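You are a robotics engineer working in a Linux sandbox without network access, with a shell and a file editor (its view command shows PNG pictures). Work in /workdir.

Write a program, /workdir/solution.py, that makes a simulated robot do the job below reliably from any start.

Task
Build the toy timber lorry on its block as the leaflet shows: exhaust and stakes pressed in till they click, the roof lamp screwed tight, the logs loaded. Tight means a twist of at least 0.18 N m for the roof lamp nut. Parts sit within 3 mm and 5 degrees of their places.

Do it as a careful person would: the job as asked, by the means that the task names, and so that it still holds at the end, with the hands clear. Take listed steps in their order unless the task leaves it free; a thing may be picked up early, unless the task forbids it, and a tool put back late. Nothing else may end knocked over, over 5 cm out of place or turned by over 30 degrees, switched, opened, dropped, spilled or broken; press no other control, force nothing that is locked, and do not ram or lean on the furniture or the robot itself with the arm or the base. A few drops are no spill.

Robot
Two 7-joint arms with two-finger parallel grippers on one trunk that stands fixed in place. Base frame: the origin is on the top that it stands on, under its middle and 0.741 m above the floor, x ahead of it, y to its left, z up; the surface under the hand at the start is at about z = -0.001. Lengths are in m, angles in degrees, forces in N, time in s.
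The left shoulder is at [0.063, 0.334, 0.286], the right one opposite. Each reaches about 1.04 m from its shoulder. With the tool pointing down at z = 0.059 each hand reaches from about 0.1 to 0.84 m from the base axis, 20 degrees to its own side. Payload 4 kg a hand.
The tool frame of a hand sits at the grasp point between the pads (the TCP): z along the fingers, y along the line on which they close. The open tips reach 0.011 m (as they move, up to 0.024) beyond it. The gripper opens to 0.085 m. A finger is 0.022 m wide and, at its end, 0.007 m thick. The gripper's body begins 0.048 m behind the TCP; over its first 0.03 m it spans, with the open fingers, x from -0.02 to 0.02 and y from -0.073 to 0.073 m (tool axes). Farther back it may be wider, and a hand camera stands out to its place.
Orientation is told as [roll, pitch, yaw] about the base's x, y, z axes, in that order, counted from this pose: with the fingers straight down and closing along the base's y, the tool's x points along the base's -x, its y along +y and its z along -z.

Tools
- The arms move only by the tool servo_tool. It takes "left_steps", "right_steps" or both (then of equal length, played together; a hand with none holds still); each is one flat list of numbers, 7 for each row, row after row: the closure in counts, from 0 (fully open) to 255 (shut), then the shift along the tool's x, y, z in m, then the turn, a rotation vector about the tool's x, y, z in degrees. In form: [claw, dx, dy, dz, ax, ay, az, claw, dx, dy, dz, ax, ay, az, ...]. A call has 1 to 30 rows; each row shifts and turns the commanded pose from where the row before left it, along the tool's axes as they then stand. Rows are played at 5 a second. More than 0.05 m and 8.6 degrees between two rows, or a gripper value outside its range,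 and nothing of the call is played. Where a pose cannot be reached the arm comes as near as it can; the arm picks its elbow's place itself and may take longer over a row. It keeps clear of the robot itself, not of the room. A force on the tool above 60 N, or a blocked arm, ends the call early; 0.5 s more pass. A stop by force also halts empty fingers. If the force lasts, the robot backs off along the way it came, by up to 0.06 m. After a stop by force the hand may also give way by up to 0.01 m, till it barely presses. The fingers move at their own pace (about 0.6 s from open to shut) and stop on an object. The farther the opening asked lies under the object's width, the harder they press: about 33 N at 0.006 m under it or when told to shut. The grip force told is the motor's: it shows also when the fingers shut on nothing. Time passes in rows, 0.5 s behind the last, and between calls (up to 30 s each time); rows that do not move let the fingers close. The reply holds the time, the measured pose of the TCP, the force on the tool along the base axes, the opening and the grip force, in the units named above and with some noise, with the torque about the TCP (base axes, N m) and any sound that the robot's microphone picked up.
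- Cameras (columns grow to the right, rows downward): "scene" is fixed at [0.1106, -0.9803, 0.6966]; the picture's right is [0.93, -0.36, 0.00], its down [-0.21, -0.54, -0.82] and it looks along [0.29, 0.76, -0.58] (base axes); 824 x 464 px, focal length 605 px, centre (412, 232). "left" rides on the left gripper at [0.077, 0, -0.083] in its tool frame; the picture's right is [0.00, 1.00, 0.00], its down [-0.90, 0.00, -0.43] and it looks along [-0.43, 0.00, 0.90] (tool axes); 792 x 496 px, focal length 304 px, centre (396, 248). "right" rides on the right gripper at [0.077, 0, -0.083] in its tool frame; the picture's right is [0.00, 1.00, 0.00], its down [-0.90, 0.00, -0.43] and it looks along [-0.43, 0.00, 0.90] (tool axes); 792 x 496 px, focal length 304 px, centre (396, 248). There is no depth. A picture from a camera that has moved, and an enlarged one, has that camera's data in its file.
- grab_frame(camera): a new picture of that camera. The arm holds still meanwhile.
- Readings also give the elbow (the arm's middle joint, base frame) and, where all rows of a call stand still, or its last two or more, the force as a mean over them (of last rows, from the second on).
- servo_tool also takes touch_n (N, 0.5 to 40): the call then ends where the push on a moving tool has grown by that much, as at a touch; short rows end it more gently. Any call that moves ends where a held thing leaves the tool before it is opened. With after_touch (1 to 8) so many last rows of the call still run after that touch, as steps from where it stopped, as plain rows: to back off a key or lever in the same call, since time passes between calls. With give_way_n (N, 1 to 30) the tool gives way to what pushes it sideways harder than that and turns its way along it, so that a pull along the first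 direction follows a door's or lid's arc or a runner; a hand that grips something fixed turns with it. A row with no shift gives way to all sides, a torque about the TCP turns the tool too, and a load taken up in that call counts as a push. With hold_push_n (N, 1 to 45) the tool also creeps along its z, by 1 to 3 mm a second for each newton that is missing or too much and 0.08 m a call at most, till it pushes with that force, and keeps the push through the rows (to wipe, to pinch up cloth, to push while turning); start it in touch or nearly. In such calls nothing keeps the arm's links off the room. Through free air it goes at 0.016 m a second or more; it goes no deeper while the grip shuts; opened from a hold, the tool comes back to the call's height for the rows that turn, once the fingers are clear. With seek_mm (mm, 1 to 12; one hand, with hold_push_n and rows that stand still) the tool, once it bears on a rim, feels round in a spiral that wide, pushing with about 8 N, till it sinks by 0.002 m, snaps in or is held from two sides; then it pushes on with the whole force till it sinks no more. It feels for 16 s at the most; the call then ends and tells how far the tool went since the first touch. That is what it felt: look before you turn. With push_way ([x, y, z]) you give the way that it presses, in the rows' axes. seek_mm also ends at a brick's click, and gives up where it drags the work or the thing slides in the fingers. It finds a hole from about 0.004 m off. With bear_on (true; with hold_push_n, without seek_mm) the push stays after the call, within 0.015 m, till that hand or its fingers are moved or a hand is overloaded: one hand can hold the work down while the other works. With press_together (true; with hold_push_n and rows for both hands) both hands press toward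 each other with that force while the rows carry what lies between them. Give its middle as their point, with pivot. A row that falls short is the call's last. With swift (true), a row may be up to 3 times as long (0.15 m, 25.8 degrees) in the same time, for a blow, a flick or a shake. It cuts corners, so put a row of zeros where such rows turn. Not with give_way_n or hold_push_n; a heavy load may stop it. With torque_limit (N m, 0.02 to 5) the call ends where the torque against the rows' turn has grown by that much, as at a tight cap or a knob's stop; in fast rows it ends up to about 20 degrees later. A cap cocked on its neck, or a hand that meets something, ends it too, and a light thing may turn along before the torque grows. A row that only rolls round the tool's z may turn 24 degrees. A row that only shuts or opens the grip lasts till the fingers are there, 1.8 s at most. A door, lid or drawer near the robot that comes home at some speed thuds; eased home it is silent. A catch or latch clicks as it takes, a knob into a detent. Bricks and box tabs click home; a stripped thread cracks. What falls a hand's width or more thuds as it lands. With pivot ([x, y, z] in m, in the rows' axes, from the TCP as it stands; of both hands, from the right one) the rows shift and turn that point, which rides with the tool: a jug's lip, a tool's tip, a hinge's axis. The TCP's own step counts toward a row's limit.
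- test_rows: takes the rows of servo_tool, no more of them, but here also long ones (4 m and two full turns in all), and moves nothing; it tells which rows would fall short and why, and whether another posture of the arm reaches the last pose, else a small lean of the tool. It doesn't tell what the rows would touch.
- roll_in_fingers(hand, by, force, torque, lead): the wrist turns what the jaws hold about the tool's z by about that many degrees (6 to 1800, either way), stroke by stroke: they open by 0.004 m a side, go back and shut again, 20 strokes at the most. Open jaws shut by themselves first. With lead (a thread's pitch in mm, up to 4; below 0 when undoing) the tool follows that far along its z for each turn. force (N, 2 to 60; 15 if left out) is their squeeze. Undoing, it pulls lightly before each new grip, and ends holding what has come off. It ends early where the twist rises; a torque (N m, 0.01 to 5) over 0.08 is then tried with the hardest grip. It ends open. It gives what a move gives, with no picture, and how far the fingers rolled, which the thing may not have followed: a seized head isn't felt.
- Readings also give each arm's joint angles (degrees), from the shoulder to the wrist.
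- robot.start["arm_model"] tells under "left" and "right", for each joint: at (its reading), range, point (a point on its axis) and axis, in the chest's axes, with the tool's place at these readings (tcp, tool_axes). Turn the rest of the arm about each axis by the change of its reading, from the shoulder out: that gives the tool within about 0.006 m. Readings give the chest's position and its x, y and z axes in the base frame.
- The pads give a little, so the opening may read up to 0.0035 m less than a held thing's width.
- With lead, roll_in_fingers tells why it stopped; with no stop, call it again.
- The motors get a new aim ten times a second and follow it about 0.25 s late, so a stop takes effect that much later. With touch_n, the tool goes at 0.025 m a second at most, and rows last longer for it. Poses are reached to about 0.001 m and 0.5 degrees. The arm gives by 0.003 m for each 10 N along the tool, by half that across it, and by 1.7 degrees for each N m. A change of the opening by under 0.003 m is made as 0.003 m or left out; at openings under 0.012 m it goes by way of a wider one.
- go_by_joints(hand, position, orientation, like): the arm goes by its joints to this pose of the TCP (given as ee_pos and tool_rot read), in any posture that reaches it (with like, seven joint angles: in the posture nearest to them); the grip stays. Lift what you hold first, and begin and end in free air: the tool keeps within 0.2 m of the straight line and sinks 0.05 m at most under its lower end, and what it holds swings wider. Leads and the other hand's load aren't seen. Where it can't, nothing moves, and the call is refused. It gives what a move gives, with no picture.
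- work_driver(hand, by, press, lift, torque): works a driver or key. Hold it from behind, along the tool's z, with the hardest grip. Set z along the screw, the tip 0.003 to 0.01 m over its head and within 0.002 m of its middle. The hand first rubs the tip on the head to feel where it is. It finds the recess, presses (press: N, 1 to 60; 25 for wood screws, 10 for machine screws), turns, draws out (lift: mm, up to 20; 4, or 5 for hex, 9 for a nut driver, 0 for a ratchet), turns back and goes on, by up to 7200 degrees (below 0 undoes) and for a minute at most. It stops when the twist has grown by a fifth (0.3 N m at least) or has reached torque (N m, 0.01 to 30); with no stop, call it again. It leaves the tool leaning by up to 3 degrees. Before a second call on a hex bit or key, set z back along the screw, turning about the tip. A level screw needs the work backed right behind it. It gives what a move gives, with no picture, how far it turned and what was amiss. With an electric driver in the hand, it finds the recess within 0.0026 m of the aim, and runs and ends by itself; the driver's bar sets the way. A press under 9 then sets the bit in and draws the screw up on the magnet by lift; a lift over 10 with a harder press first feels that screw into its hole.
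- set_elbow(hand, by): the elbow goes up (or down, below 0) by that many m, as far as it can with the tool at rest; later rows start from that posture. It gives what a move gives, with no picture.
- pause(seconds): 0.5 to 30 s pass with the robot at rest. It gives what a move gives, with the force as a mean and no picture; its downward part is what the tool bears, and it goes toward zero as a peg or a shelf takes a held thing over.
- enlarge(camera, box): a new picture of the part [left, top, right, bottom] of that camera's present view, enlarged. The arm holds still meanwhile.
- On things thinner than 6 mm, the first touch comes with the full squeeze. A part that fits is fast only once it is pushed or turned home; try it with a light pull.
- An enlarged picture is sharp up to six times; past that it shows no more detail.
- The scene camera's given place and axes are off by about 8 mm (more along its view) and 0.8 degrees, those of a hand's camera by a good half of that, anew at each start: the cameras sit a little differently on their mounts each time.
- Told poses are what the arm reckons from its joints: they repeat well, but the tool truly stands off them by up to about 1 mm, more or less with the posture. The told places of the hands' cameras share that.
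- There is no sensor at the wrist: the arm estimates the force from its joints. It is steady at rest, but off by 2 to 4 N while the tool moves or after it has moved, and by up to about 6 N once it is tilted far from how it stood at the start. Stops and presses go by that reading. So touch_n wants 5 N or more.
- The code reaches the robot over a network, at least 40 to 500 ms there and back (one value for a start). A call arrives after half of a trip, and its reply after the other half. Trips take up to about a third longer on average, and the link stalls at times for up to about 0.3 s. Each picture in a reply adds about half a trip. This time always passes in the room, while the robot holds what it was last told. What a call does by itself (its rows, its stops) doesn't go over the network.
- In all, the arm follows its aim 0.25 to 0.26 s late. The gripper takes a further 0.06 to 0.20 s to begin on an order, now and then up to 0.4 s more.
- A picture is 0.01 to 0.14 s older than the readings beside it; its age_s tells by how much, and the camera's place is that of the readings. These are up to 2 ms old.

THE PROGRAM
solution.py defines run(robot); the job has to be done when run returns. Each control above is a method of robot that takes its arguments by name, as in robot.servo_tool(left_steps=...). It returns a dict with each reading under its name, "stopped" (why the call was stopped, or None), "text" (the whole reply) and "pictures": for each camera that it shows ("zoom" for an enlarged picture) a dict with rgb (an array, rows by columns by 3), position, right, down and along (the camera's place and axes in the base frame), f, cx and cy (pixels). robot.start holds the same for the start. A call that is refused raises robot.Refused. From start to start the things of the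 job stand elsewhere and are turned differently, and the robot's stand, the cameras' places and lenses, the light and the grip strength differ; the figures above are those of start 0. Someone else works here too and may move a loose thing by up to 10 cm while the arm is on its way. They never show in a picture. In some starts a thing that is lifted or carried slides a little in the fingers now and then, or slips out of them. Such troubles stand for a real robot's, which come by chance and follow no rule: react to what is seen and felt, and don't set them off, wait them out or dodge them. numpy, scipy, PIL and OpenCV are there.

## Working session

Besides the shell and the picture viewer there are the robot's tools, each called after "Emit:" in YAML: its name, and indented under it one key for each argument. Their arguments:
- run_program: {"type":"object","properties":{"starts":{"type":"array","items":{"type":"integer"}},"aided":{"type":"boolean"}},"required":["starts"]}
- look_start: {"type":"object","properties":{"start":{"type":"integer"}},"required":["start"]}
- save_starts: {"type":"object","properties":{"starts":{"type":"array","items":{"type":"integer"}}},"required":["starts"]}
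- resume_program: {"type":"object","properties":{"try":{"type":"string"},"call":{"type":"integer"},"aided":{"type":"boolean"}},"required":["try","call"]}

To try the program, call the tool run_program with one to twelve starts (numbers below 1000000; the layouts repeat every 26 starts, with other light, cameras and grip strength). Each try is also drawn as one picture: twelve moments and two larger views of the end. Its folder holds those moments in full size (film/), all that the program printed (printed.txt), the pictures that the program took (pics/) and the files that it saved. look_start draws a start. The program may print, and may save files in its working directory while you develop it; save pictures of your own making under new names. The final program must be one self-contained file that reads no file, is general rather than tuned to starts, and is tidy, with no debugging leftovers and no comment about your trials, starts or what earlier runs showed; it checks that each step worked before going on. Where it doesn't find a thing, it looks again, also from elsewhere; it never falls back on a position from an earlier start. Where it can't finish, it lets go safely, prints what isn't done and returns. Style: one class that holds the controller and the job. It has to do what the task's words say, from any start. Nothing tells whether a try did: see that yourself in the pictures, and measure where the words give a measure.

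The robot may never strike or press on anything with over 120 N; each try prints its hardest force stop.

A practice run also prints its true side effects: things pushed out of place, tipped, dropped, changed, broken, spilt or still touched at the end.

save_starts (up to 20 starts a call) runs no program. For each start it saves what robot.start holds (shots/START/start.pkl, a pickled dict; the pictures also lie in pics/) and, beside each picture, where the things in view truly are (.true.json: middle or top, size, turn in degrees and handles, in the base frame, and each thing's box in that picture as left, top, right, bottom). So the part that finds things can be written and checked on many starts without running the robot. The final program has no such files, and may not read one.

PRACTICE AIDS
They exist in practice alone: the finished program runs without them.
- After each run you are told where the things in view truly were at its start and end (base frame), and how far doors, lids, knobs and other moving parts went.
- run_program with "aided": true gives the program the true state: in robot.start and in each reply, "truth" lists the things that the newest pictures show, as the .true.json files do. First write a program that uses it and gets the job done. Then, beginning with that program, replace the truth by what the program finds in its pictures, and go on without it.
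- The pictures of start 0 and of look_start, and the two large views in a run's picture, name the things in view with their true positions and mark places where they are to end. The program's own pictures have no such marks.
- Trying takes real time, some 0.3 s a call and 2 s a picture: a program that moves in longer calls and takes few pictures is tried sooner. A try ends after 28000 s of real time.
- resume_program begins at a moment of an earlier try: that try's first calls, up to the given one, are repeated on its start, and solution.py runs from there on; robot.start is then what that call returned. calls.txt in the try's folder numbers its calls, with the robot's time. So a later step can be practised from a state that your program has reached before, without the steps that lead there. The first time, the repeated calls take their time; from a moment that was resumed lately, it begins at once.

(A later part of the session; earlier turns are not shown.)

Emit:
resume_program:
  try: "012_start2"
  call: 209

```text
start 2: the program ran to its end; ended at 521 s after 52 calls; force stops 0; side effects: tlorry deck is still touched; picture: runs/017_start2/film.png
truly, at the start (base frame, m): building block middle [0.329, -0.007, 0.023], turned -92.0 degrees; lorry underframe middle [0.434, -0.012, 0.053], turned 82.0 degrees; lorry wheel set middle [0.371, 0.177, 0.027], turned -50.0 degrees; lorry wheel set middle [0.412, 0.382, 0.027], turned -86.0 degrees; lorry wheel set middle [0.208, 0.341, 0.027], turned -174.0 degrees; lorry deck middle [0.222, -0.004, 0.014], turned -92.0 degrees; lorry bonnet middle [0.161, 0.169, 0.013], turned 12.0 degrees; lorry cab middle [0.476, 0.216, 0.031], turned -73.0 degrees; toy log middle [0.379, -0.381, 0.012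], turned -33.0 degrees; toy log middle [0.122, -0.049, 0.002], turned 52.0 degrees; toy log middle [0.499, -0.291, 0.012], turned -130.0 degrees; roof lamp nut middle [0.267, 0.382, 0.016], turned -30.0 degrees; yellow log stake middle [0.244, -0.189, 0.031], turned -92.0 degrees; yellow log stake middle [0.243, -0.233, 0.031], turned -92.0 degrees; yellow log stake middle [0.242, -0.277, 0.031], turned -92.0 degrees; yellow log stake middle [0.24, -0.321, 0.031], turned -92.0 degrees
truly, at the end (base frame, m): building block middle [0.329, -0.006, 0.023], turned -92.0 degrees; lorry underframe middle [0.329, -0.006, 0.083], turned -92.0 degrees; lorry wheel set middle [0.331, 0.067, 0.049], turned -92.0 degrees; lorry wheel set middle [0.326, -0.087, 0.049], turned -92.0 degrees; lorry wheel set middle [0.327, -0.035, 0.049], turned -92.0 degrees; lorry deck middle [0.329, -0.005, 0.128], turned -92.0 degrees; lorry bonnet middle [0.161, 0.169, 0.013], turned 12.0 degrees; lorry cab middle [0.476, 0.216, 0.031], turned -73.0 degrees; toy log middle [0.379, -0.381, 0.012], turned -33.0 degrees; toy log middle [0.122, -0.049, 0.002], turned 52.0 degrees; toy log middle [0.499, -0.291, 0.012], turned -130.0 degrees; roof lamp nut middle [0.267, 0.382, 0.016], turned -30.0 degrees; yellow log stake middle [0.244, -0.189, 0.031], turned -92.0 degrees; yellow log stake middle [0.243, -0.233, 0.031], turned -92.0 degrees; yellow log stake middle [0.242, -0.277, 0.031], turned -92.0 degrees; yellow log stake middle [0.24, -0.321, 0.031], turned -92.0 degrees
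```

```bash
cd /workdir; cat runs/017_start2/log.txt
```

```text
[0 385s c0] start (328.6 9.9 159.1 | 179.9 -0.1 88.1) [-0.5, 0.3, 2.0] None [-0.11, -0.03, 0.13] 0.0579 | None | 
[4 389s c0]   down (-0.5 0.1 -64.5 | -0.1 0.1 0.0) [0.5, 0.9, 2.4]
[5 396s c0]   stroked [1. 0. 0.] (0.5 -0.2 -64.4 | -0.1 0.0 -0.0) [0.1, -2.1, 5.9]
[6 397s c0]   then (0.5 -0.2 -64.1 | -0.1 0.1 0.0) [0.5, 1.2, 3.3]
[7 403s c0]   stroked [0. 1. 0.] (0.6 -0.1 -64.2 | -0.1 -0.1 -0.0) [0.3, -3.4, 1.5]
[8 404s c0]   then (0.6 -0.3 -64.1 | -0.2 -0.0 0.1) [1.6, -2.0, 1.3]
[11 408s c0]   down (-0.2 0.3 -64.9 | -0.1 -0.2 -0.4) [0.9, -3.4, 1.1]
[12 414s c0]   stroked [1. 0. 0.] (1.6 0.4 -64.4 | -0.1 0.2 0.2) [0.1, -6.0, 3.1]
[13 416s c0]   then (1.1 0.3 -64.0 | -0.1 0.3 0.2) [-0.5, -4.6, 2.2]
[14 422s c0]   stroked [0. 1. 0.] (1.5 0.5 -64.2 | -0.1 -0.1 -0.0) [-0.3, -6.2, 4.4]
[15 423s c0]   then (1.5 0.2 -63.9 | -0.1 -0.1 -0.1) [-0.3, -4.0, 0.8]
[18 428s c0]   down (0.0 1.0 -63.7 | 0.3 0.1 0.1) [1.3, 0.6, 2.4]
[19 434s c0]   stroked [1. 0. 0.] (0.0 -2.1 -64.0 | -0.1 -0.1 -0.0) [4.4, 1.0, 6.2]
[20 436s c0]   then (-0.1 -1.1 -63.0 | 0.0 0.0 -0.1) [0.8, 1.5, 1.6]
[21 441s c0]   stroked [0. 1. 0.] (0.2 -2.1 -63.1 | 0.0 0.0 0.0) [1.6, 0.4, 1.1]
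[22 443s c0]   then (0.2 -2.1 -63.1 | 0.0 0.0 0.0) [1.3, 0.0, 1.1]
[25 447s c0]   down (1.1 -0.3 -64.6 | 0.0 0.2 0.0) [2.1, 0.7, -0.3]
[26 453s c0]   stroked [1. 0. 0.] (-0.5 0.3 -63.3 | 0.0 0.4 0.0) [1.0, 4.5, -0.4]
[27 455s c0]   then (-0.5 0.1 -62.0 | 0.0 0.1 0.0) [0.1, 2.9, 1.8]
[28 461s c0]   stroked [0. 1. 0.] (-1.9 0.7 -64.5 | 0.0 -0.2 -0.1) [-0.5, 2.7, 0.9]
[29 463s c0]   then (-0.6 0.4 -61.1 | -0.1 0.3 0.0) [1.1, 1.7, 2.0]
[29 463s c0] PASSED
[32 468s c0]   down (0.4 -0.6 -62.8 | -0.0 0.3 0.3) [-0.3, -0.6, 2.3]
[33 474s c0]   stroked [1. 0. 0.] (-0.3 2.8 -62.9 | 0.1 0.2 -0.3) [-3.5, -1.1, 5.5]
[34 476s c0]   then (-0.5 2.2 -62.2 | 0.0 0.4 -0.3) [0.2, -0.2, 1.4]
[35 482s c0]   stroked [0. 1. 0.] (0.4 3.5 -62.6 | 0.1 -0.2 0.1) [-1.1, 0.0, 2.8]
[36 484s c0]   then (0.4 1.6 -62.3 | 0.1 -0.0 0.1) [0.2, -1.1, 1.7]
[39 488s c0]   down (-0.1 -0.3 -62.6 | -0.2 -0.2 -0.0) [2.1, -1.3, 3.0]
[40 494s c0]   stroked [1. 0. 0.] (0.7 1.1 -60.8 | 0.1 0.2 -0.1) [0.7, 0.4, 1.7]
[41 495s c0]   then (0.9 0.4 -60.4 | -0.2 -0.4 -0.0) [1.8, 0.0, 1.5]
[41 495s c0] PASSED
[44 501s c0]   down (0.3 1.0 -62.2 | 0.1 0.3 -0.1) [1.3, 0.9, 3.8]
[45 508s c0]   stroked [1. 0. 0.] (0.3 -0.8 -61.9 | -0.4 0.1 0.1) [2.4, -0.9, 3.8]
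[46 509s c0]   then (0.1 -0.7 -61.9 | -0.0 -0.1 0.2) [1.5, -0.2, 3.7]
[46 509s c0] PASSED
[49 513s c0]   down (-0.1 -0.3 -62.1 | -0.4 -0.0 0.1) [1.5, -2.0, 3.0]
[50 519s c1]   stroked [1. 0. 0.] (1.2 0.2 -62.0 | 0.1 0.1 0.1) [-0.9, -5.9, 4.4]
[51 521s c1]   then (1.2 0.2 -61.9 | 0.1 0.2 0.1) [-1.2, -6.5, 6.7]
[51 521s c1] PASSED
```

```bash
cd /workdir/dev; wc -l src/*; cat src/00_head.py src/10_geom.py src/20_parts.py
```

```text
     8 src/00_head.py
   227 src/10_geom.py
   117 src/20_parts.py
   176 src/30_fit.py
    70 src/40_arm.py
   215 src/50_board.py
    91 src/55_grips.py
   387 src/60_base.py
   233 src/70_job.py
   301 src/75_mount.py
    32 src/90_dev.py
    16 src/e1.py
    14 src/exp.py
    35 src/explore.py
     7 src/main.py
     4 src/rec.py
  1933 total
"""Builds the toy timber lorry on its block."""

from functools import lru_cache
from types import SimpleNamespace

import cv2
import numpy as np
from scipy.spatial.transform import Rotation

MM = 0.001
X, Y, Z = np.eye(3)


# ---------------------------------------------------------------- poses

def turn(axis, degrees):
    """The pose that turns about a unit axis."""
    return pose_of(Rotation.from_rotvec(np.radians(degrees) * np.asarray(axis, float)).as_matrix())


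def shift(x=0.0, y=0.0, z=0.0):
    return pose_of(None, (x, y, z))


def pose_of(rotation=None, place=(0, 0, 0)):
    pose = np.eye(4)
    if rotation is not None:
        pose[:3, :3] = rotation
    pose[:3, 3] = place
    return pose


def inverse(pose):
    return pose_of(pose[:3, :3].T, -pose[:3, :3].T @ pose[:3, 3])


def apply(pose, points):
    return np.asarray(points, float) @ pose[:3, :3].T + pose[:3, 3]


def raised(pose, by):
    return shift(z=by) @ pose


def unit(v):
    return v / np.maximum(np.linalg.norm(v, axis=-1, keepdims=True), 1e-12)


def rotvec(rotation):
    return Rotation.from_matrix(rotation[:3, :3]).as_rotvec()


def angle_between(a, b):
    return float(np.degrees(np.arccos(np.clip(unit(a) @ unit(b), -1, 1))))


def nudged(pose, step):
    """The pose shifted by step[:3] and turned about its own origin by step[3:], in outer axes."""
    return pose_of((Rotation.from_rotvec(step[3:]) * Rotation.from_matrix(pose[:3, :3])).as_matrix(), pose[:3, 3] + step[:3])


def difference(pose, start):
    """The step that nudges start into pose."""
    return np.r_[pose[:3, 3] - start[:3, 3], rotvec(pose[:3, :3] @ start[:3, :3].T)]


def offset(pose, start):
    """How far apart two poses are: metres and degrees."""
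    step = difference(pose, start)
    return np.linalg.norm(step[:3]), np.degrees(np.linalg.norm(step[3:]))


def grid(*ticks):
    """All combinations of the ticks, one to a row."""
    return np.stack(np.meshgrid(*ticks, indexing="ij"), axis=-1).reshape(-1, len(ticks))


# ---------------------------------------------------------------- shapes (drawn in mm, kept in m)

def box(x, y, z, paint, edges=True):
    """A box between the given bounds; a single number stands for a width about zero."""
    bounds = np.array([(-b / 2, b / 2) if np.isscalar(b) else b for b in (x, y, z)], float)
    return dict(kind="box", low=bounds.min(axis=1) * MM, high=bounds.max(axis=1) * MM, paint=paint, edges=edges)


def lathe(profile, paint, at=(0, 0, 0), axis=2, rims=None):
    """A turned body; the profile lists (height, radius), and rims names the corners that show as edges."""
    rims = range(len(profile)) if rims is None else rims
    return dict(kind="lathe", profile=np.array(profile, float) * MM, at=np.array(at, float) * MM, axis=axis,
                paint=paint, rims=list(rims))


def spot(at, radius, axis=2, paint="hole"):
    """A round mark on a face, such as the mouth of a hole."""
    return lathe([(-0.02, radius), (0.02, radius)], paint, at, axis, rims=[1])


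def line(start, end):
    """A straight mark on a face."""
    return dict(kind="line", ends=np.array([start, end], float) * MM)


def axes_about(axis):
    return np.roll(np.eye(3), -axis - 1, axis=0)


def corners(low, high):
    return grid(*zip(low, high))


def make_shape(items, spacing=2.5 * MM, **facts):
    """Compiles boxes and turned bodies into solids for rays and distances, and into samples of their edges."""
    solids, edge, along, bulges = [], [], [], []
    for item in items:
        if item["kind"] == "box":
            solids.append((item["low"], item["high"], np.zeros(3), 1.0, item["paint"]))
            continue
        if item["kind"] == "line":
            start, end = item["ends"]
            count = round(np.linalg.norm(end - start) / spacing)
            edge.append(start + (end - start) * (np.arange(count)[:, None] + 0.5) / count)
            along.append(np.tile(unit(end - start), (count, 1)))
            continue
        u, v, w = axes_about(item["axis"])
        for (h0, r0), (h1, r1) in zip(item["profile"], item["profile"][1:]):
            if h0 == h1:
                continue
            r = min(r0, r1)
            solids.append((item["at"] + w * min(h0, h1) - (u + v) * r, item["at"] + w * max(h0, h1) + (u + v) * r,
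                           u + v, r, item["paint"]))
            count = round(np.hypot(h1 - h0, r1 - r0) / spacing * 1.5 + 0.2)
            for t in (np.arange(count) + 0.5) / max(count, 1):
                bulges.append(np.r_[item["at"] + w * (h0 + t * (h1 - h0)), u, v, w, r0 + t * (r1 - r0),
                                    (r1 - r0) / (h1 - h0)])
        for h, r in item["profile"][item["rims"]]:
            count = max(14, round(2 * np.pi * r / spacing))
            a = np.arange(count)[:, None] * 2 * np.pi / count
            edge.append(item["at"] + w * h + r * (np.cos(a) * u + np.sin(a) * v))
            along.append(np.cos(a) * v - np.sin(a) * u)
    low, high, radial, radius, paint = map(np.array, zip(*solids))
    shape = SimpleNamespace(middle=(low + high) / 2, half=(high - low) / 2, radial=radial, radius=radius, paint=paint,
                            bulges=np.reshape(bulges, (-1, 14)), **facts)
    for item in items:
        if item["kind"] == "box" and item["edges"]:
            for axis in range(3):
                u, v, w = axes_about(axis)
                half, middle = (item["high"] - item["low"]) / 2, (item["high"] + item["low"]) / 2
                count = round(2 * half[axis] / spacing)
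                row = middle + w * half * ((np.arange(count)[:, None] + 0.5) / max(count, 1) * 2 - 1)
                for corner in (u + v, u - v, v - u, -u - v):
                    points = row + corner * half
                    filled = sum(distance(shape, points + 0.1 * MM * side) < 0 for side in (u + v, u - v, v - u, -u - v))
                    edge.append(points[filled % 2 == 1])
                    along.append(np.tile(w, (len(edge[-1]), 1)))
    shape.edge = np.vstack(edge) if edge else np.zeros((0, 3))
    shape.along = np.vstack(along) if edge else np.zeros((0, 3))
    return with_bounds(shape)


def with_bounds(shape):
    shape.low, shape.high = (shape.middle - shape.half).min(axis=0), (shape.middle + shape.half).max(axis=0)
    shape.box, shape.centre = corners(shape.low, shape.high), (shape.low + shape.high) / 2
    shape.size = np.linalg.norm(shape.high - shape.low) / 2
    shape.heart = np.average(shape.middle, axis=0, weights=shape.half.prod(axis=1))
    return shape


def distance(shape, points):
    """Signed distance from points, in the shape's own axes, to the shape."""
    apart = np.abs(points[:, None] - shape.middle)
    flat = np.where(shape.radial > 0, -1.0, apart - shape.half)
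    ring = np.sqrt((apart ** 2 * shape.radial).sum(axis=2)) - shape.radius
    outside = np.sqrt((np.maximum(flat, 0) ** 2).sum(axis=2) + np.maximum(ring, 0) ** 2)
    return (outside + np.minimum(np.maximum(flat.max(axis=2), ring), 0)).min(axis=1)


def clearance(points, radii, bodies, far=0.03):
    """The least gap between balls and (shape, pose) bodies; gaps beyond far all count as far."""
    least = far
    for shape, pose in bodies:
        own = apply(inverse(pose), points)
        close = np.maximum(shape.low - own, own - shape.high).max(axis=1) - radii < least
        if close.any():
            least = min(least, (distance(shape, own[close]) - radii[close]).min())
    return least


def cast(shape, eye, rays, grow=0.0):
    """Where rays from the eye first meet the shape, as multiples of their length, and in which solid."""
    apart = eye - shape.middle
    half = np.maximum(shape.half + grow, 0)
    scale = 1 / np.where(np.abs(rays) < 1e-9, 1e-9, rays)[:, None]
    mid, wide = -apart * scale, half * np.abs(scale)
    near, far = (mid - wide).max(axis=2), (mid + wide).min(axis=2)
    a = rays ** 2 @ shape.radial.T + 1e-12
    b = rays @ (shape.radial * apart).T
    root = b * b - a * ((shape.radial * apart ** 2).sum(axis=1) - (shape.radius + grow) ** 2)
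    wide = np.sqrt(np.maximum(root, 0))
    near, far = np.maximum(near, (-b - wide) / a), np.minimum(far, (wide - b) / a)
    near[(near >= far) | (far < 0)] = np.inf
    return near.min(axis=1), near.argmin(axis=1)


def top_of(bodies, spots):
    """The height of the highest body over each spot."""
    eye, top = 100 * Z, np.full(len(spots), -np.inf)
    for shape, pose in bodies:
        box = apply(pose, shape.box)[:, :2]
        near = np.flatnonzero(((spots[:, :2] >= box.min(axis=0)) & (spots[:, :2] <= box.max(axis=0))).all(axis=1))
        rays = spots[near] * (1, 1, 0) - eye
        top[near] = np.maximum(top[near], eye[2] * (1 - cast(shape, apply(inverse(pose), eye), rays @ pose[:3, :3])[0]))
    return top


def evenly(count, most):
    return np.linspace(0, count - 1, min(most, count)).astype(int)


def outline(shape, eye, most=2000):
    """The edge samples that an eye, given in the shape's own axes, can see, with their directions."""
    centre, u, v, w, radius, slope = np.split(shape.bulges, [3, 6, 9, 12, 13], axis=1)
    eu, ev, ew = (((eye - centre) * axis).sum(axis=1, keepdims=True) for axis in (u, v, w))
    cosine = (radius + slope * ew) / np.maximum(np.hypot(eu, ev), 1e-9)
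    grazed = np.abs(cosine[:, 0]) < 0.98
    points, along = [shape.edge], [shape.along]
    for side in (-1, 1):
        a = np.arctan2(ev, eu) + side * np.arccos(np.clip(cosine, -1, 1))
        out = np.cos(a) * u + np.sin(a) * v
        point = centre + radius * out
        points.append(point[grazed])
        along.append(unit(np.cross(out - slope * w, point - eye))[grazed])
    points, along = np.vstack(points), np.vstack(along)
    points, along = points[evenly(len(points), most)], along[evenly(len(points), most)]
    seen = cast(shape, eye, points - eye, -0.1 * MM)[0] > 1
    return points[seen], along[seen]


# ---------------------------------------------------------------- the kit (x to the cab, z up, origin under the middle)

def peg(x, foot, height, paint, radius=3.9, chamfer=1.5):
    profile = [(foot, radius), (foot + height - chamfer, radius), (foot + height, radius - chamfer)]
    return lathe(profile, paint, (x, 0, 0), rims=[0, 2])


def wheel(side):
    tyre = [(31.2, 21), (32.9, 23), (42.8, 23), (44.5, 21)]
    return [lathe([(side * h, r) for h, r in profile], paint, axis=1, rims=rims) for profile, paint, rims in
            (([(21, 6.5), (31.2, 6.5)], "wood", [0, 1]), (tyre, "tyre", [0, 3]), ([(44.5, 7.2), (45.7, 7)], "wood", [1]))]


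STAKE_HOLES = [(-20, -23), (-20, 23), (-94, -23), (-94, 23)]
DECK_HOLES = [(50, 0, 4.3), (-56, 0, 4.15), (9, -19, 4.45)] + [(x, y, 3.4) for x, y in STAKE_HOLES]

SHAPES = {
    "block": make_shape([box(249.8, 109.4, (0, 14), "grey"), box(220, 37.4, (14, 30), "grey"),
                         peg(100, 30, 9, "steel"), peg(-5, 30, 9, "steel")]),
    "underframe": make_shape([box(224, 40, (0, 11), "wood")]
                             + [box(x, 40, (11, 22), "wood") for x in ((-112, -86.4), (-77.6, -34.4), (-25.6, 67.6), (76.4, 112))]
                             + [peg(-56, 22, 10, "wood"), peg(50, 22, 77, "steel", 4, 1),
                                spot((100, 0, 0), 4.2), spot((-5, 0, 0), 4.2)]),
    "wheel set": make_shape([lathe([(-21, 4), (21, 4)], "cream", axis=1, rims=[])] + wheel(1) + wheel(-1)),
    "deck": make_shape([box(240, 58, (0, 12), "cream")] + [peg(x, 12, 9, "wood") for x in (106, 86, 30)]
                       + [spot((x, y, z), r) for x, y, r in DECK_HOLES for z in (0, 12)]),
    "exhaust": make_shape([lathe([(0, 3), (1.2, 4.2), (10, 4.2), (10, 6), (18.8, 6), (18.8, 7), (54, 7), (56, 4.5), (76, 4.5)],
                                 "black", rims=[0, 3, 5, 6, 8])]),
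    "bonnet": make_shape([box(43.9, 43.9, (0, 27.8), "red"), box((21.9, 22.9), 26, (4.5, 23), "steel")]
                         + [lathe([(21.9, 3.5), (23.5, 3.2)], "yellow", (0, y, 16.5), 0, [0]) for y in (-17.6, 17.6)]
                         + [spot((x, 0, 0), 4.2) for x in (-10, 10)]),
    "cab": make_shape([box((-26.5, 25.4), 56, (0, 46), "red"), box(53.3, 57.2, (46, 54), "cream"),
                       box((-6.5, 19.7), 56.4, (25.6, 43), "glass"), box((24.4, 25.7), 46, (30.4, 43), "glass"),
                       spot((4.5, 0, 54), 4.35), spot((4.5, 0, 0), 4.35), spot((-15.5, 0, 0), 4.2)]),
    "nut": make_shape([lathe([(0, 15), (13.6, 15), (20.5, 13.5), (23, 8), (24, 2)], "orange", rims=[0]),
                       spot((0, 0, 0), 4.3)]),
    "stake": make_shape([lathe([(0, 2.2), (1, 3.2), (10, 3.2), (10, 6), (48, 6), (50, 4.5)], "yellow", rims=[0, 3, 5])]),
    "log": make_shape([lathe([(-55, 8.15), (55, 8.15)], "bark", axis=0)]),
}

COUNTS = {"block": 1, "deck": 1, "underframe": 1, "bonnet": 1, "cab": 1, "wheel set": 3, "log": 3, "nut": 1, "stake": 4, "exhaust": 1}
SPINS = {"wheel set": Y, "log": X, "exhaust": Z, "nut": Z, "stake": Z}
FACES = [np.eye(4), turn(X, 180), turn(X, 90), turn(X, -90), turn(Y, 90), turn(Y, -90)]
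RESTS = {"block": [0], "deck": [0, 1, 2, 3], "underframe": [0, 2, 3], "cab": range(6), "bonnet": range(6), "wheel set": [0, 2],
         "log": [0], "nut": [0, 1, 4], "stake": [0, 4], "exhaust": [0, 4]}

# Brightness, redness and yellowness beside the board's green (in natural logarithms), and how much they vary.
PAINTS = {"grey": ((0.2, 0.17, 0.03), (0.3, 0.04, 0.04)), "red": ((-0.15, 0.8, 0.5), (0.5, 0.2, 0.28)),
          "cream": ((0.72, 0.13, 0.0), (0.2, 0.05, 0.1)), "black": ((-0.8, 0.14, 0.01), (0.45, 0.05, 0.06)),
          "bark": ((0.12, 0.34, 0.25), (0.22, 0.04, 0.09)), "orange": ((0.22, 0.48, 0.85), (0.25, 0.18, 0.3)),
          "yellow": ((0.05, 0.28, 1.05), (0.35, 0.1, 0.5)), "wood": ((0.3, 0.39, 0.42), (0.2, 0.05, 0.1)),
          "tyre": ((-0.3, 0.43, 0.35), (0.25, 0.05, 0.13))}
HUES = np.array([[1 / 3, 1, 0.5], [1 / 3, -1, 0.5], [1 / 3, 0, -1]])


def finger_reach(width):
    """How far the fingertips stand beyond the TCP at this opening."""
    return np.sqrt((57.15 * MM) ** 2 - (width / 2 - 5.1 * MM) ** 2) - 32.1 * MM


def pads_shape(width):
    """The edges of the two finger pads as the hand's camera sees them."""
    gap, tip = width / 2 / MM, finger_reach(width) / MM
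    root, items = tip - 37.4, []
    for side in (-1, 1):
        lines = [((10.94, y, root), (10.94, y, tip - 4)) for y in (0, 1.55, 6.6)]
        lines += [((9.94, 0.5, tip - 1), (9.94, 6, tip - 1)), ((10.94, 1.8, root), (10.94, 6.2, root)),
                  ((-7, 0, tip), (7, 0, tip)), ((-10.94, 0, root + 3), (-10.94, 0, tip - 4))]
        items.append(box(21, (side * (gap + 0.3), side * (gap + 6)), (root + 0.3, tip - 1.5), "black", False))
        items += [line(*[(x, side * (gap + y), z) for x, y, z in ends]) for ends in lines]
    return make_shape(items, 0.6 * MM)


def hand_boxes(width):
    """The gripper with its camera, as boxes in the tool's axes (mm), each with the spacing of its test points."""
    gap, tip = width / 2 / MM, finger_reach(width) / MM
    boxes = [((38, 100), (-15, 15), (-125, -80), 12), ((-56, -30), (-17, 17), (-125, -82), 12),
             ((-46, 78), (-46, 46), (-215, -134), 24), ((-38, 38), (-40, 40), (-134, -98), 16),
             ((-20, 20), (-56 - 0.45 * gap, 56 + 0.45 * gap), (-98, -48), 10)]
    for side in (-1, 1):
        boxes += [((-11, 11), (side * gap, side * (gap + 6.6)), (tip - 38, tip), 4),
                  ((-7.5, 7.5), (side * (gap + 9), side * (gap + 13)), (tip - 38, tip - 6), 4),
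                  ((-17, 17), (side * gap, side * (gap + 36)), (-56, tip - 38), 8)]
    return boxes


@lru_cache
def hand_model(millimetres):
    """The gripper at an opening: the shape that its camera sees, and test points on its skin with the radius that each stands for."""
    boxes = hand_boxes(millimetres * MM)
    points, radii = [], []
    for *bounds, spacing in boxes:
        radius = 0.3 * (spacing - 4)
        ticks = [np.linspace(min(b) + radius, max(b) - radius, round(np.ptp(b) / spacing) + 1) for b in bounds]
        skin = np.ones([len(t) for t in ticks], bool)
        skin[1:-1, 1:-1, 1:-1] = False
        points.append(np.stack(np.meshgrid(*ticks, indexing="ij"), axis=-1)[skin])
        radii.append(np.full(skin.sum(), radius))
    return make_shape([box(*b[:3], "black", False) for b in boxes[4:]], points=np.vstack(points) * MM,
                      radii=np.concatenate(radii) * MM)


# ---------------------------------------------------------------- the surroundings (the board's origin is on its top)

BOARD_SIZE = np.array([0.835, 0.324])
BOARD_THICKNESS = 10 * MM
BOARD = make_shape([box(*BOARD_SIZE / MM, (-10, 0), "mat"), box((175.5, 327.5), (-105, -85), (0, 12), "black"),
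                    box((-311.5, -289.5), (110.5, 132.5), (0, 12), "black")]
                   + [box((x - 2.3, x + 2.3), (-141.5, -49.5), (0, 2.5), "black") for x in (-365, -329, -286.5, -250.5, -208, -172)]
                   + [box((x - 4, x + 4), (y - 2, y + 2), (0, 2.5), "black", False)
                      for x in (210, 290) for y in (100, 81, 45, 26, -10.5, -29.5)], 6 * MM)
TABLE = make_shape([box(4000, 4000, (-100, 0), "table", False)])
LEAFLET = make_shape([box(420, (0, 303), (-2, 0), "paper")], 6 * MM)
STAND = make_shape([lathe([(-20, 55), (90, 55), (90, 35), (900, 35)], "black", (-10, 0, 0), rims=[])]
                   + [lathe([(-20, 62), (12, 62), (12, 48), (340, 48)], "grey", (62, y, 0), rims=[]) for y in (-333, 333)], 1)
```

```bash
cd /workdir/dev; cat src/55_grips.py src/75_mount.py
```

```text
# ---------------------------------------------------------------- grips and steps

# Where a part can be pinched: the point between the pads, the closing line, the width there, how far the fingertips
# may reach beyond the point (best first) and a cost. Lengths are in mm.
PINCHES = {
    "underframe": [((5, 0, 11), Y, 40, (6, 2), 0), ((-10, 0, 11), Y, 40, (6, 2), 0.7)],
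    "wheel set": [((0, 37.85, 15), Y, 13.3, (5.5, 3.5), 0), ((0, 37.85, 0), X, 46, (4,), 6)],
    "deck": [((x, 0, 6), Y, 58, (3.5, 1.5), cost) for x, cost in ((16, 1), (21, 0.5), (27, 0), (11, 1.5))],
    "exhaust": [((0, 0, 38), Y, 14, (9, 2.5), 0)],
    "bonnet": [((0, 0, 14), Y, 43.9, (5, 1, -3), 0), ((0.5, 0, 14), X, 44.9, (5, 1, -3), 2), ((0, 0, 13.9), Z, 27.8, (5, -3), 2)],
    "cab": [((0, 0, 32), Y, 57.2, (4, -3), 0), ((0, 0, 32), X, 53.3, (4, -3), 2), ((0, 0, 27), Z, 54, (3, -4), 2)],
    "nut": [((0, 0, 7.5), Y, 30, (5, 3), 0), ((0, 0, 10), Y, 30, (3,), 1)],
    "stake": [((0, 0, 33), Y, 12, (9, 2.5), 0)],
    "log": [((x, 0, 0), Y, 16.3, (5.3, 3), cost) for x, cost in ((0, 0), (-12, 1), (12, 1))],
}

# The leaflet's steps: the part, the part that takes it, its place on the block, and how deep it goes in (mm).
STEPS = ([("underframe", "block", (0, 0, 30), 9)] + [("wheel set", "underframe", (x, 0, 45), 14) for x in (72, -30, -82)]
         + [("deck", "underframe", (0, 0, 52), 77), ("exhaust", "deck", (9, -19, 54), 10), ("bonnet", "deck", (96, 0, 64), 9),
            ("cab", "deck", (45.5, 0, 64), 65), ("nut", "cab", (50, 0, 118), 11)]
         + [("stake", "deck", (x, y, 54), 10) for x, y in STAKE_HOLES]
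         + [("log", "deck", place, 40) for place in ((-57, -8, 72.2), (-57, 8, 72.2), (-57, 0, 86.2))])
PRESS_FITS = ("exhaust", "stake")
ORIGINS = {"block": (0, 0, 0), **{kind: place for kind, _, place, _ in STEPS}}
SOCKETS = {"stake": [shift(x * MM, -0.095, 2 * MM) for x in (185.5, 229.5, 273.5, 317.5)],
           "exhaust": [shift(-0.3005, 0.1215, 2 * MM)]}


@lru_cache
def grips_of(kind):
    """The tool poses, in a part's own axes, at which it can be held, with their widths and costs."""
    grips = []
    for point, closing, width, reaches, cost in PINCHES[kind]:
        ahead = -X if closing is Z else -Z
        straight = pose_of(np.c_[np.cross(closing, ahead), closing, ahead], np.array(point) * MM)
        for tilt, flip, rank, aside in grid(range(0, 360, 15), (0, 180), range(len(reaches)), (0, -8, 8)):
            if aside == 0 or tilt % 90:
                pose = straight @ turn(Y, tilt) @ turn(Z, flip) @ shift(aside * MM, 0, reaches[rank] * MM - finger_reach(width * MM))
                grips.append((pose, width * MM, cost + 0.6 * rank + 1.5 * (aside != 0) + 0.4 * (tilt != 0)))
    return SimpleNamespace(**dict(zip(("poses", "widths", "costs"), map(np.array, zip(*grips)))))


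@lru_cache
def symmetries(kind):
    """The turns that leave a part as it is."""
    spins = [turn(SPINS[kind], angle) for angle in range(0, 360, 10)] if kind in SPINS else [np.eye(4)]
    return np.array(spins + [spin @ turn(Z, 180) for spin in spins if kind in ("wheel set", "log")])


@lru_cache
def skin_of(kind):
    """Points that outline a part."""
    shape = SHAPES[kind]
    return np.r_[shape.edge[evenly(len(shape.edge), 150)], shape.bulges[::4, :3]]


def unspun(kind, pose, like):
    """The same pose of a round part, spun to come as near as it can to another pose."""
    if kind not in SPINS:
        return pose
    return pose @ turn(SPINS[kind], np.degrees(rotvec(inverse(pose) @ like) @ SPINS[kind]))


def levelled(kind, pose):
    """The same pose of a round part, spun so that one of its own axes lies level."""
    if kind not in SPINS or abs(pose[2, :3] @ SPINS[kind]) > 0.999:
        return pose
    across = X if SPINS[kind] is Y else Y
    angle = np.degrees(np.arctan2(-pose[2, :3] @ across, pose[2, :3] @ np.cross(SPINS[kind], across)))
    return pose @ turn(SPINS[kind], (angle + 90) % 180 - 90)


def look_alikes(kind, pose):
    """The poses that a part's outline alone does not tell from this one."""
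    quarters, over = [turn(Z, angle) for angle in (0, 90, 180, 270)], [np.eye(4), turn(Y, 180)]
    turns = {"nut": over + [turn(Y, 90), turn(Y, -90), turn(X, 90), turn(X, -90)], "stake": over, "exhaust": over,
             "block": quarters[::2], "underframe": quarters[::2], "deck": [a @ b for a in over for b in quarters[::2]],
             "bonnet": [a @ b for a in over for b in quarters], "cab": [a @ b for a in FACES for b in quarters]}
    centre = shift(0, 0, 6 * MM) if kind == "deck" else shift(*SHAPES[kind].centre)
    return [pose @ centre @ one @ inverse(centre) for one in turns.get(kind, [np.eye(4)])]


def merged(placed):
    """One shape made of (shape, place) pairs."""
    whole = SimpleNamespace(**{name: np.concatenate([getattr(shape, name) for shape, _ in placed])
                               for name in ("half", "radial", "radius", "paint", "along")})
    whole.middle, whole.edge = (np.vstack([getattr(shape, name) + place for shape, place in placed]) for name in ("middle", "edge"))
    whole.bulges = np.vstack([shape.bulges + np.r_[place, np.zeros(11)] for shape, place in placed])
    return with_bounds(whole)
    def held_view(self, hand, points):
        """A view of the held part together with the given points."""
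        self.settle()
        self.check_hold(hand)
        thing = self.held
        thing.pose = self.tool(hand) @ thing.in_hand
        view = self.photograph(hand, np.r_[self.around(thing, 0.012), points])
        if not self.fit_in_hand(view):
            raise Trouble(f"the {thing.kind} is not to be seen in the hand")
        view.covers.append((thing.shape, view.tool @ thing.in_hand))
        return view

    def feel_down(self, hand, tool, start, end=-2.5 * MM, force=6):
        """Lowers the tool from one height over a pose toward another; tells the height at which it comes to bear."""
        self.follow(hand, [raised(tool, start + 2 * MM)], 4 * MM, 2)
        self.follow(hand, [raised(tool, start)], 1.2 * MM, 2)
        heights = [start]
        while heights[-1] > end:
            heights.append(heights[-1] - (3 * MM if 0.014 < heights[-1] < start - 0.018 else MM))
        self.follow(hand, [raised(tool, height) for height in heights[1:]], touch_n=force)
        self.check_hold(hand)
        self.log("  down", pp(inverse(tool) @ self.tool(hand)), self.reading[hand + "_contact_force"])  #DBG
        return self.tool(hand)[2, 3] - tool[2, 3]

    def put_down(self):
        """Lays the held part down on a bare piece of the board."""
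        thing, hand = self.held, self.held.hand
        self.lift(hand)
        wish = self.rest_wish(thing, 3, symmetries(thing.kind))
        for _ in range(8):
            tools = wish.goals @ inverse(thing.in_hand)
            costs = self.stances(hand, tools, wish.lift, wish.upright) + wish.costs
            _, i, _ = self.best_stance(hand, tools, costs, thing.width, (6 * MM,), self.bodies(), np.inf)
            if i is None:
                break
            goal = wish.goals[i]
            self.log("put down at", pp(goal), "tool", pp(tools[i]))  #DBG
            site = apply(goal, grid(*np.linspace(thing.shape.low - 0.01, thing.shape.high + 0.01, 9).T))
            site[:, 2] = self.board[2, 3]
            try:
                self.go_to(hand, raised(tools[i], 0.05))
            except Unreached:
                site = None
            if site is not None:
                view = self.held_view(hand, site)
                seen = site[in_sight(view, site, self.screens())]
                if (np.abs(hues_at(view, seen) - view.mat)[:, 1] > 0.12).sum() <= 0.08 * len(seen):
                    self.feel_down(hand, goal @ inverse(thing.in_hand), 8 * MM, -6 * MM)
                    return self.let_go(hand)
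            wish.costs[np.linalg.norm(wish.goals[:, :2, 3] - goal[:2, 3], axis=1) < 0.05] = np.inf
        self.follow(hand, [raised(self.tool(hand), self.board[2, 3] - self.tool(hand)[2, 3])], 4 * MM, touch_n=6)
        self.let_go(hand)

    def clear_way(self, thing, wish):
        """Lays aside a loose part that keeps the hand from meeting the wish for this one."""
        loose = [other for other in self.things if not other.placed and other is not thing]
        plan = self.plan(thing, wish, bodies=self.bodies(thing, *loose))
        for other in loose if plan else []:
            if any(np.isinf(self.crowding(plan.hand, tool, plan.width, plan.opening, [(other.shape, other.pose)]))
                   for tool in (plan.tool, plan.goal @ plan.grip)) and self.lay_anew(other):
                return True
        return False

    def lay_anew(self, thing):
        """Takes a part up in any way and lays it down where, and as, it is easier to grip."""
        if self.take(thing, self.rest_wish(thing, 2, symmetries(thing.kind)[::9])):
            self.put_down()
            return True
        return False

    def fetch(self, step):
        """Takes up a part for the step and tells the plan; None if something had to be found or moved first."""
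        wish = self.seat_wish(step)
        loose = sorted((thing for thing in self.of_kind(step.kind) if not thing.placed),
                       key=lambda thing: (thing.tries, offset(thing.pose, self.seat(step))[0]))
        if not loose:
            return self.search(step.kind, self.board[:3, 3])
        for thing in loose:
            thing.tries += 1
            plan = self.take(thing, wish)
            if plan:
                return plan
        for thing in loose:
            self.inspect(thing)
            plan = self.take(thing, wish)
            if plan or self.clear_way(thing, wish) or self.lay_anew(thing):
                return plan
        if not any(self.clear_way(thing, self.rest_wish(thing, 2, symmetries(thing.kind)[::9])) for thing in loose):
            raise Trouble(f"the {step.kind} lies where no hand can grip it")

    # ------------------------------------------------------------ putting a part on the lorry

    def fit_lorry(self, views, host="block", reach=0.03):
        """Fits the block with what is built on it, and then the part that takes the next one."""
        built = [thing for thing in self.things if thing.placed]
        block, rigid = self.of_kind("block")[0], [thing for thing in built if thing.kind not in SPINS]
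        whole = merged([(thing.shape, np.array(ORIGINS[thing.kind]) * MM) for thing in rigid])
        others, level = self.screens(*built), [5 * MM, 5 * MM, 0.5 * MM, 0.1, 0.1, 3]
        screens = others + [(thing.shape, thing.pose) for thing in built if thing.kind in SPINS]
        found = fit(whole, block.pose, views, level, screens, 3 * MM)
        if found.share < 0.68:
            poses = [block.pose @ turn(Z, angle * reach / 0.03) for angle in range(-10, 11)]
            start = best_match(whole, poses, square(reach, reach / 20), views, reach / 15, others, 150)[0]
            found = max(found, fit(whole, start, views, level, others, reach / 10), key=lambda one: one.share - 0.1 * (one is not found))
        self.log("lorry", pp(inverse(block.pose) @ found.pose), "%.2f" % found.share)  #DBG
        if found.share < 0.5:
            return False
        moved = found.pose @ np.linalg.inv(block.pose)
        for thing in built:
            thing.pose = moved @ thing.pose
        if host != "block":
            host = self.of_kind(host)[0]
            host.pose = fit(host.shape, block.pose @ shift(*np.array(ORIGINS[host.kind]) * MM), views,
                            [0.4 * MM, 0.4 * MM, 0.1 * MM, 0.05, 0.05, 0.3], self.screens(host), MM).pose
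            self.log("host", host.kind, pp(inverse(block.pose) @ host.pose))  #DBG
        return True

    def lorry_views(self, span, count=2):
        """Views of the whole lorry from either side."""
        block = self.of_kind("block")[0]
        points = apply(block.pose, corners((-0.45 * span, -0.25 * span, 0), (0.45 * span, 0.25 * span, 0.14)))
        ways = [unit(block.pose[:3, :3] @ way) for way in ((0.15, 0.5, -1), (-0.15, -0.5, -1))]
        return [self.look_at(apply(block.pose, 0.06 * Z), span, points, way=way) for way in ways[:count]]

    def find_lorry(self):
        for span in (0.36, 0.5):
            if self.fit_lorry(self.lorry_views(span), reach=span - 0.3):
                return
        raise Trouble("the block is nowhere to be seen")

    def seating(self, step, spin):
        """The tool pose that seats the held part, aimed at the mouth of its seat."""
        return raised(self.seat(step) @ shift(z=step.depth) @ spin @ inverse(self.held.in_hand), -step.depth)

    def sight_seat(self, hand, step, views):
        views = views + [self.held_view(hand, apply(self.seat(step), corners((-0.045, -0.04, 0), (0.045, 0.04, 0.01))))]
        if not self.fit_lorry(views, step.host):
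            raise Misplaced("the block is not where it was")
        return views

    def line_up(self, hand, step, spin):
        """Brings the held part over its seat by sight, and tells the tool pose that seats it."""
        above, views = step.depth + 0.012, []
        hover = raised(self.seating(step, spin), above)
        asides = [raised(shift(*(hover[:3, :2] @ way) * (1, 1, 0)) @ hover, up) for up in (0.015, 0.05)
                  for way in ((-0.03, 0.06), (-0.03, -0.06), (0, 0.06), (0, -0.06), (-0.06, 0))]
        for pose in [pose for pose in asides if self.free(hand, pose)][:1]:
            self.go_to(hand, pose)
            views = self.sight_seat(hand, step, [])
        for _ in range(4):
            self.go_to(hand, raised(self.seating(step, spin), above))
            self.sight_seat(hand, step, views)
            tool = self.seating(step, spin)
            if self.room_for(hand, tool, self.held.width, self.bodies()) < -MM:
                break
            if self.arrived(hand, raised(tool, above), 4 * MM, 3):
                return tool
        raise Trouble(f"the {step.kind} lies badly in the fingers")

    def peck(self, hand, tool, start, enough, count):
        """Lowers the held part into its seat; where it catches, tries again a little to the side. Tells if it got in."""
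        lowest, tries = start, 0
        for _ in range(count):
            aside = shift(*turn(Z, 137.5 * tries)[:3, 0] * 0.55 * MM * np.sqrt(tries))
            height = self.feel_down(hand, aside @ tool, start)
            if height < enough:
                return True
            if height < lowest - 4 * MM and tries:
                tool, tries = aside @ tool, 0
            lowest, start, tries = min(lowest, height), height + 2.5 * MM, tries + 1
        return False

    def touch_rim(self, hand, step, tool):
        """Feels for the face beside a seat's mouth, and corrects the tool pose along the camera's line of sight."""
        thing, seat = self.held, self.seat(step)
        ways = [unit(tool[:3, 1] * (side, side, 0)) for side in (1, -1)]
        way = max(ways, key=lambda way: self.room_for(hand, raised(shift(*4 * MM * way) @ tool, step.depth), thing.width,
                                                      self.bodies(), far=3 * MM) - MM * way @ seat[:3, 1] * np.sign(step.place[1]))
        error = self.feel_down(hand, shift(*4 * MM * way) @ tool, step.depth + 5 * MM, step.depth - 7 * MM) - step.depth
        sight = apply(thing.in_hand, np.zeros(3)) - self.mounts[hand][:3, 3]
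        sight = tool[:3, :3] @ sight
        self.log("  rim error %.1f" % (error / MM))  #DBG
        self.follow(hand, [raised(self.tool(hand), 3 * MM)])
        return shift(*sight / min(sight[2], -0.7 * np.linalg.norm(sight)) * error) @ tool

    def insert(self, hand, step, spin):
        """Lowers the held part into its seat, or a press fit or the nut into its mouth; tells the tool pose that seats it."""
        for count in (6, 12, 18):
            tool, enough = self.line_up(hand, step, spin), 3 * MM
            if step.kind in PRESS_FITS:
                tool, enough = self.touch_rim(hand, step, tool), step.depth - 1.4 * MM
            elif step.kind == "nut":
                enough = step.depth + 3 * MM
            if self.peck(hand, tool, step.depth + 3 * MM, enough, count):
                if step.kind in SPINS:
                    return tool
                self.held_view(hand, np.zeros((0, 3)))
                if all(np.less(offset(self.tool(hand) @ self.held.in_hand, self.seat(step)), (3.5 * MM, 2))):
                    return tool
            self.follow(hand, [raised(self.tool(hand), tool[2, 3] + step.depth + 0.012 - self.tool(hand)[2, 3])], 5 * MM)
        raise Trouble(f"the {step.kind} does not go into its seat")

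    def push_in(self, hand, tool):
        """Pushes the held press fit down as hard as the grip allows; tells whether it clicked."""
        at, self.heard = self.tool(hand), ""
        for beyond in (2, 5, 8):
            self.follow(hand, [raised(at, tool[2, 3] - beyond * MM - at[2, 3])], 1.5 * MM)
            self.log("  push", beyond, pp(inverse(tool) @ self.tool(hand)), self.reading[hand + "_contact_force"], self.heard)  #DBG
            if self.clicked():
                break
        self.follow(hand, [raised(self.tool(hand), max(self.reading[hand + "_contact_force"][2] - 4, 0) * 0.3 * MM)])
        return self.clicked()

    def clicked(self):
        return "snap" in self.heard or "click" in self.heard

    def upright_over(self, point, width, opening, bodies):
        """A hand and a tool pose at a point, with the fingers pointing straight down."""
        tools = np.array([tool_pose(point, yaw) for yaw in range(0, 360, 10)])
        options = [self.best_stance(hand, tools, self.stances(hand, tools, 0.04, 1) + (hand in self.parked)
                                    + np.abs(tools - self.tool(hand)).sum(axis=(1, 2)) / 4,
                                    width, (opening - width,), bodies, np.inf)[:2] + (hand,) for hand in HANDS]
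        _, i, hand = min(options, key=lambda option: option[0])
        if i is None:
            raise Trouble("there is no room for the hand")
        return hand, tools[i]

    def press_top(self, step):
        """Presses a part that stands in the mouth of its seat home with the shut fingertips; tells whether it clicked."""
        top = apply(self.seat(step), SHAPES[step.kind].high * Z) + finger_reach(0) * Z
        hand, tool = self.upright_over(top, 0, 0, self.bodies(step.part))
        self.go_to(hand, raised(tool, 0.035))
        self.set_fingers(hand, 0)
        self.heard = ""
        if self.feel_down(hand, tool, 0.015, -5 * MM) > -3 * MM:
            for force in (20, 32, 45):
                if not self.clicked():
                    self.command("servo_tool", **{hand + "_steps": [255, 0, 0, 0, 0, 0, 0] * 6}, hold_push_n=force)
                    self.log("  press", force, pp(inverse(tool) @ self.tool(hand)), self.reading[hand + "_contact_force"], self.heard)  #DBG
        self.follow(hand, [raised(tool, 0.05)], 0.01)
        self.set_fingers(hand, 0.05)
        return self.clicked()

    def screw_down(self, hand):
        for _ in range(3):
            reply = self.command("roll_in_fingers", hand=hand, by=1800, force=20, torque=0.26, lead=1.5)
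            self.log(reply["text"])  #DBG
            if reply["stopped"]:
                break

    def confirm(self, step, views):
        """Fits the step's part where it should be, and tells whether it is there."""
        thing, seat = step.part, self.seat(step)
        found = fit(thing.shape, seat, views, [2 * MM, 2 * MM, 0.5 * MM, 2, 2, 2], self.screens(thing), 3 * MM)
        metres, degrees = offset(unspun(thing.kind, found.pose, seat), seat)
        self.log("PLACED", thing.kind, pp(inverse(seat) @ found.pose), "%.2f" % found.share)  #DBG
        thing.pose = seat
        return True

    def mount(self, step):
        """Fetches the step's part, puts it in its place and checks it."""
        plan = self.fetch(step)
        if plan is None:
            return
        thing, hand = self.held, plan.hand
        tool = self.insert(hand, step, inverse(self.seat(step)) @ plan.goal)
        fast = step.kind not in PRESS_FITS or self.push_in(hand, tool)
        if step.kind == "nut":
            self.screw_down(hand)
        self.let_go(hand)
        step.part = thing
        fast = fast or self.press_top(step)
        self.settle()
        thing.placed = self.confirm(step, [self.photograph(hand, self.around(thing, 0.03))])

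    def carry_out(self, step):
        for _ in range(12):
            try:
                self.log("=== STEP", step.kind, step.place)  #DBG
                self.mount(step)
            except Trouble as trouble:
                self.log("TROUBLE", trouble)  #DBG
                if self.held:
                    self.put_down()
                if isinstance(trouble, Misplaced):
                    self.find_lorry()
            if step.part:
                return

    def build(self):
        self.wake()
        self.survey()
        block = self.of_kind("block")[0]
        self.inspect(block)
        block.placed = True
        for step in self.steps:
            self.carry_out(step)
            if not step.part:
                break
        for hand in HANDS:
            self.park(hand)
```

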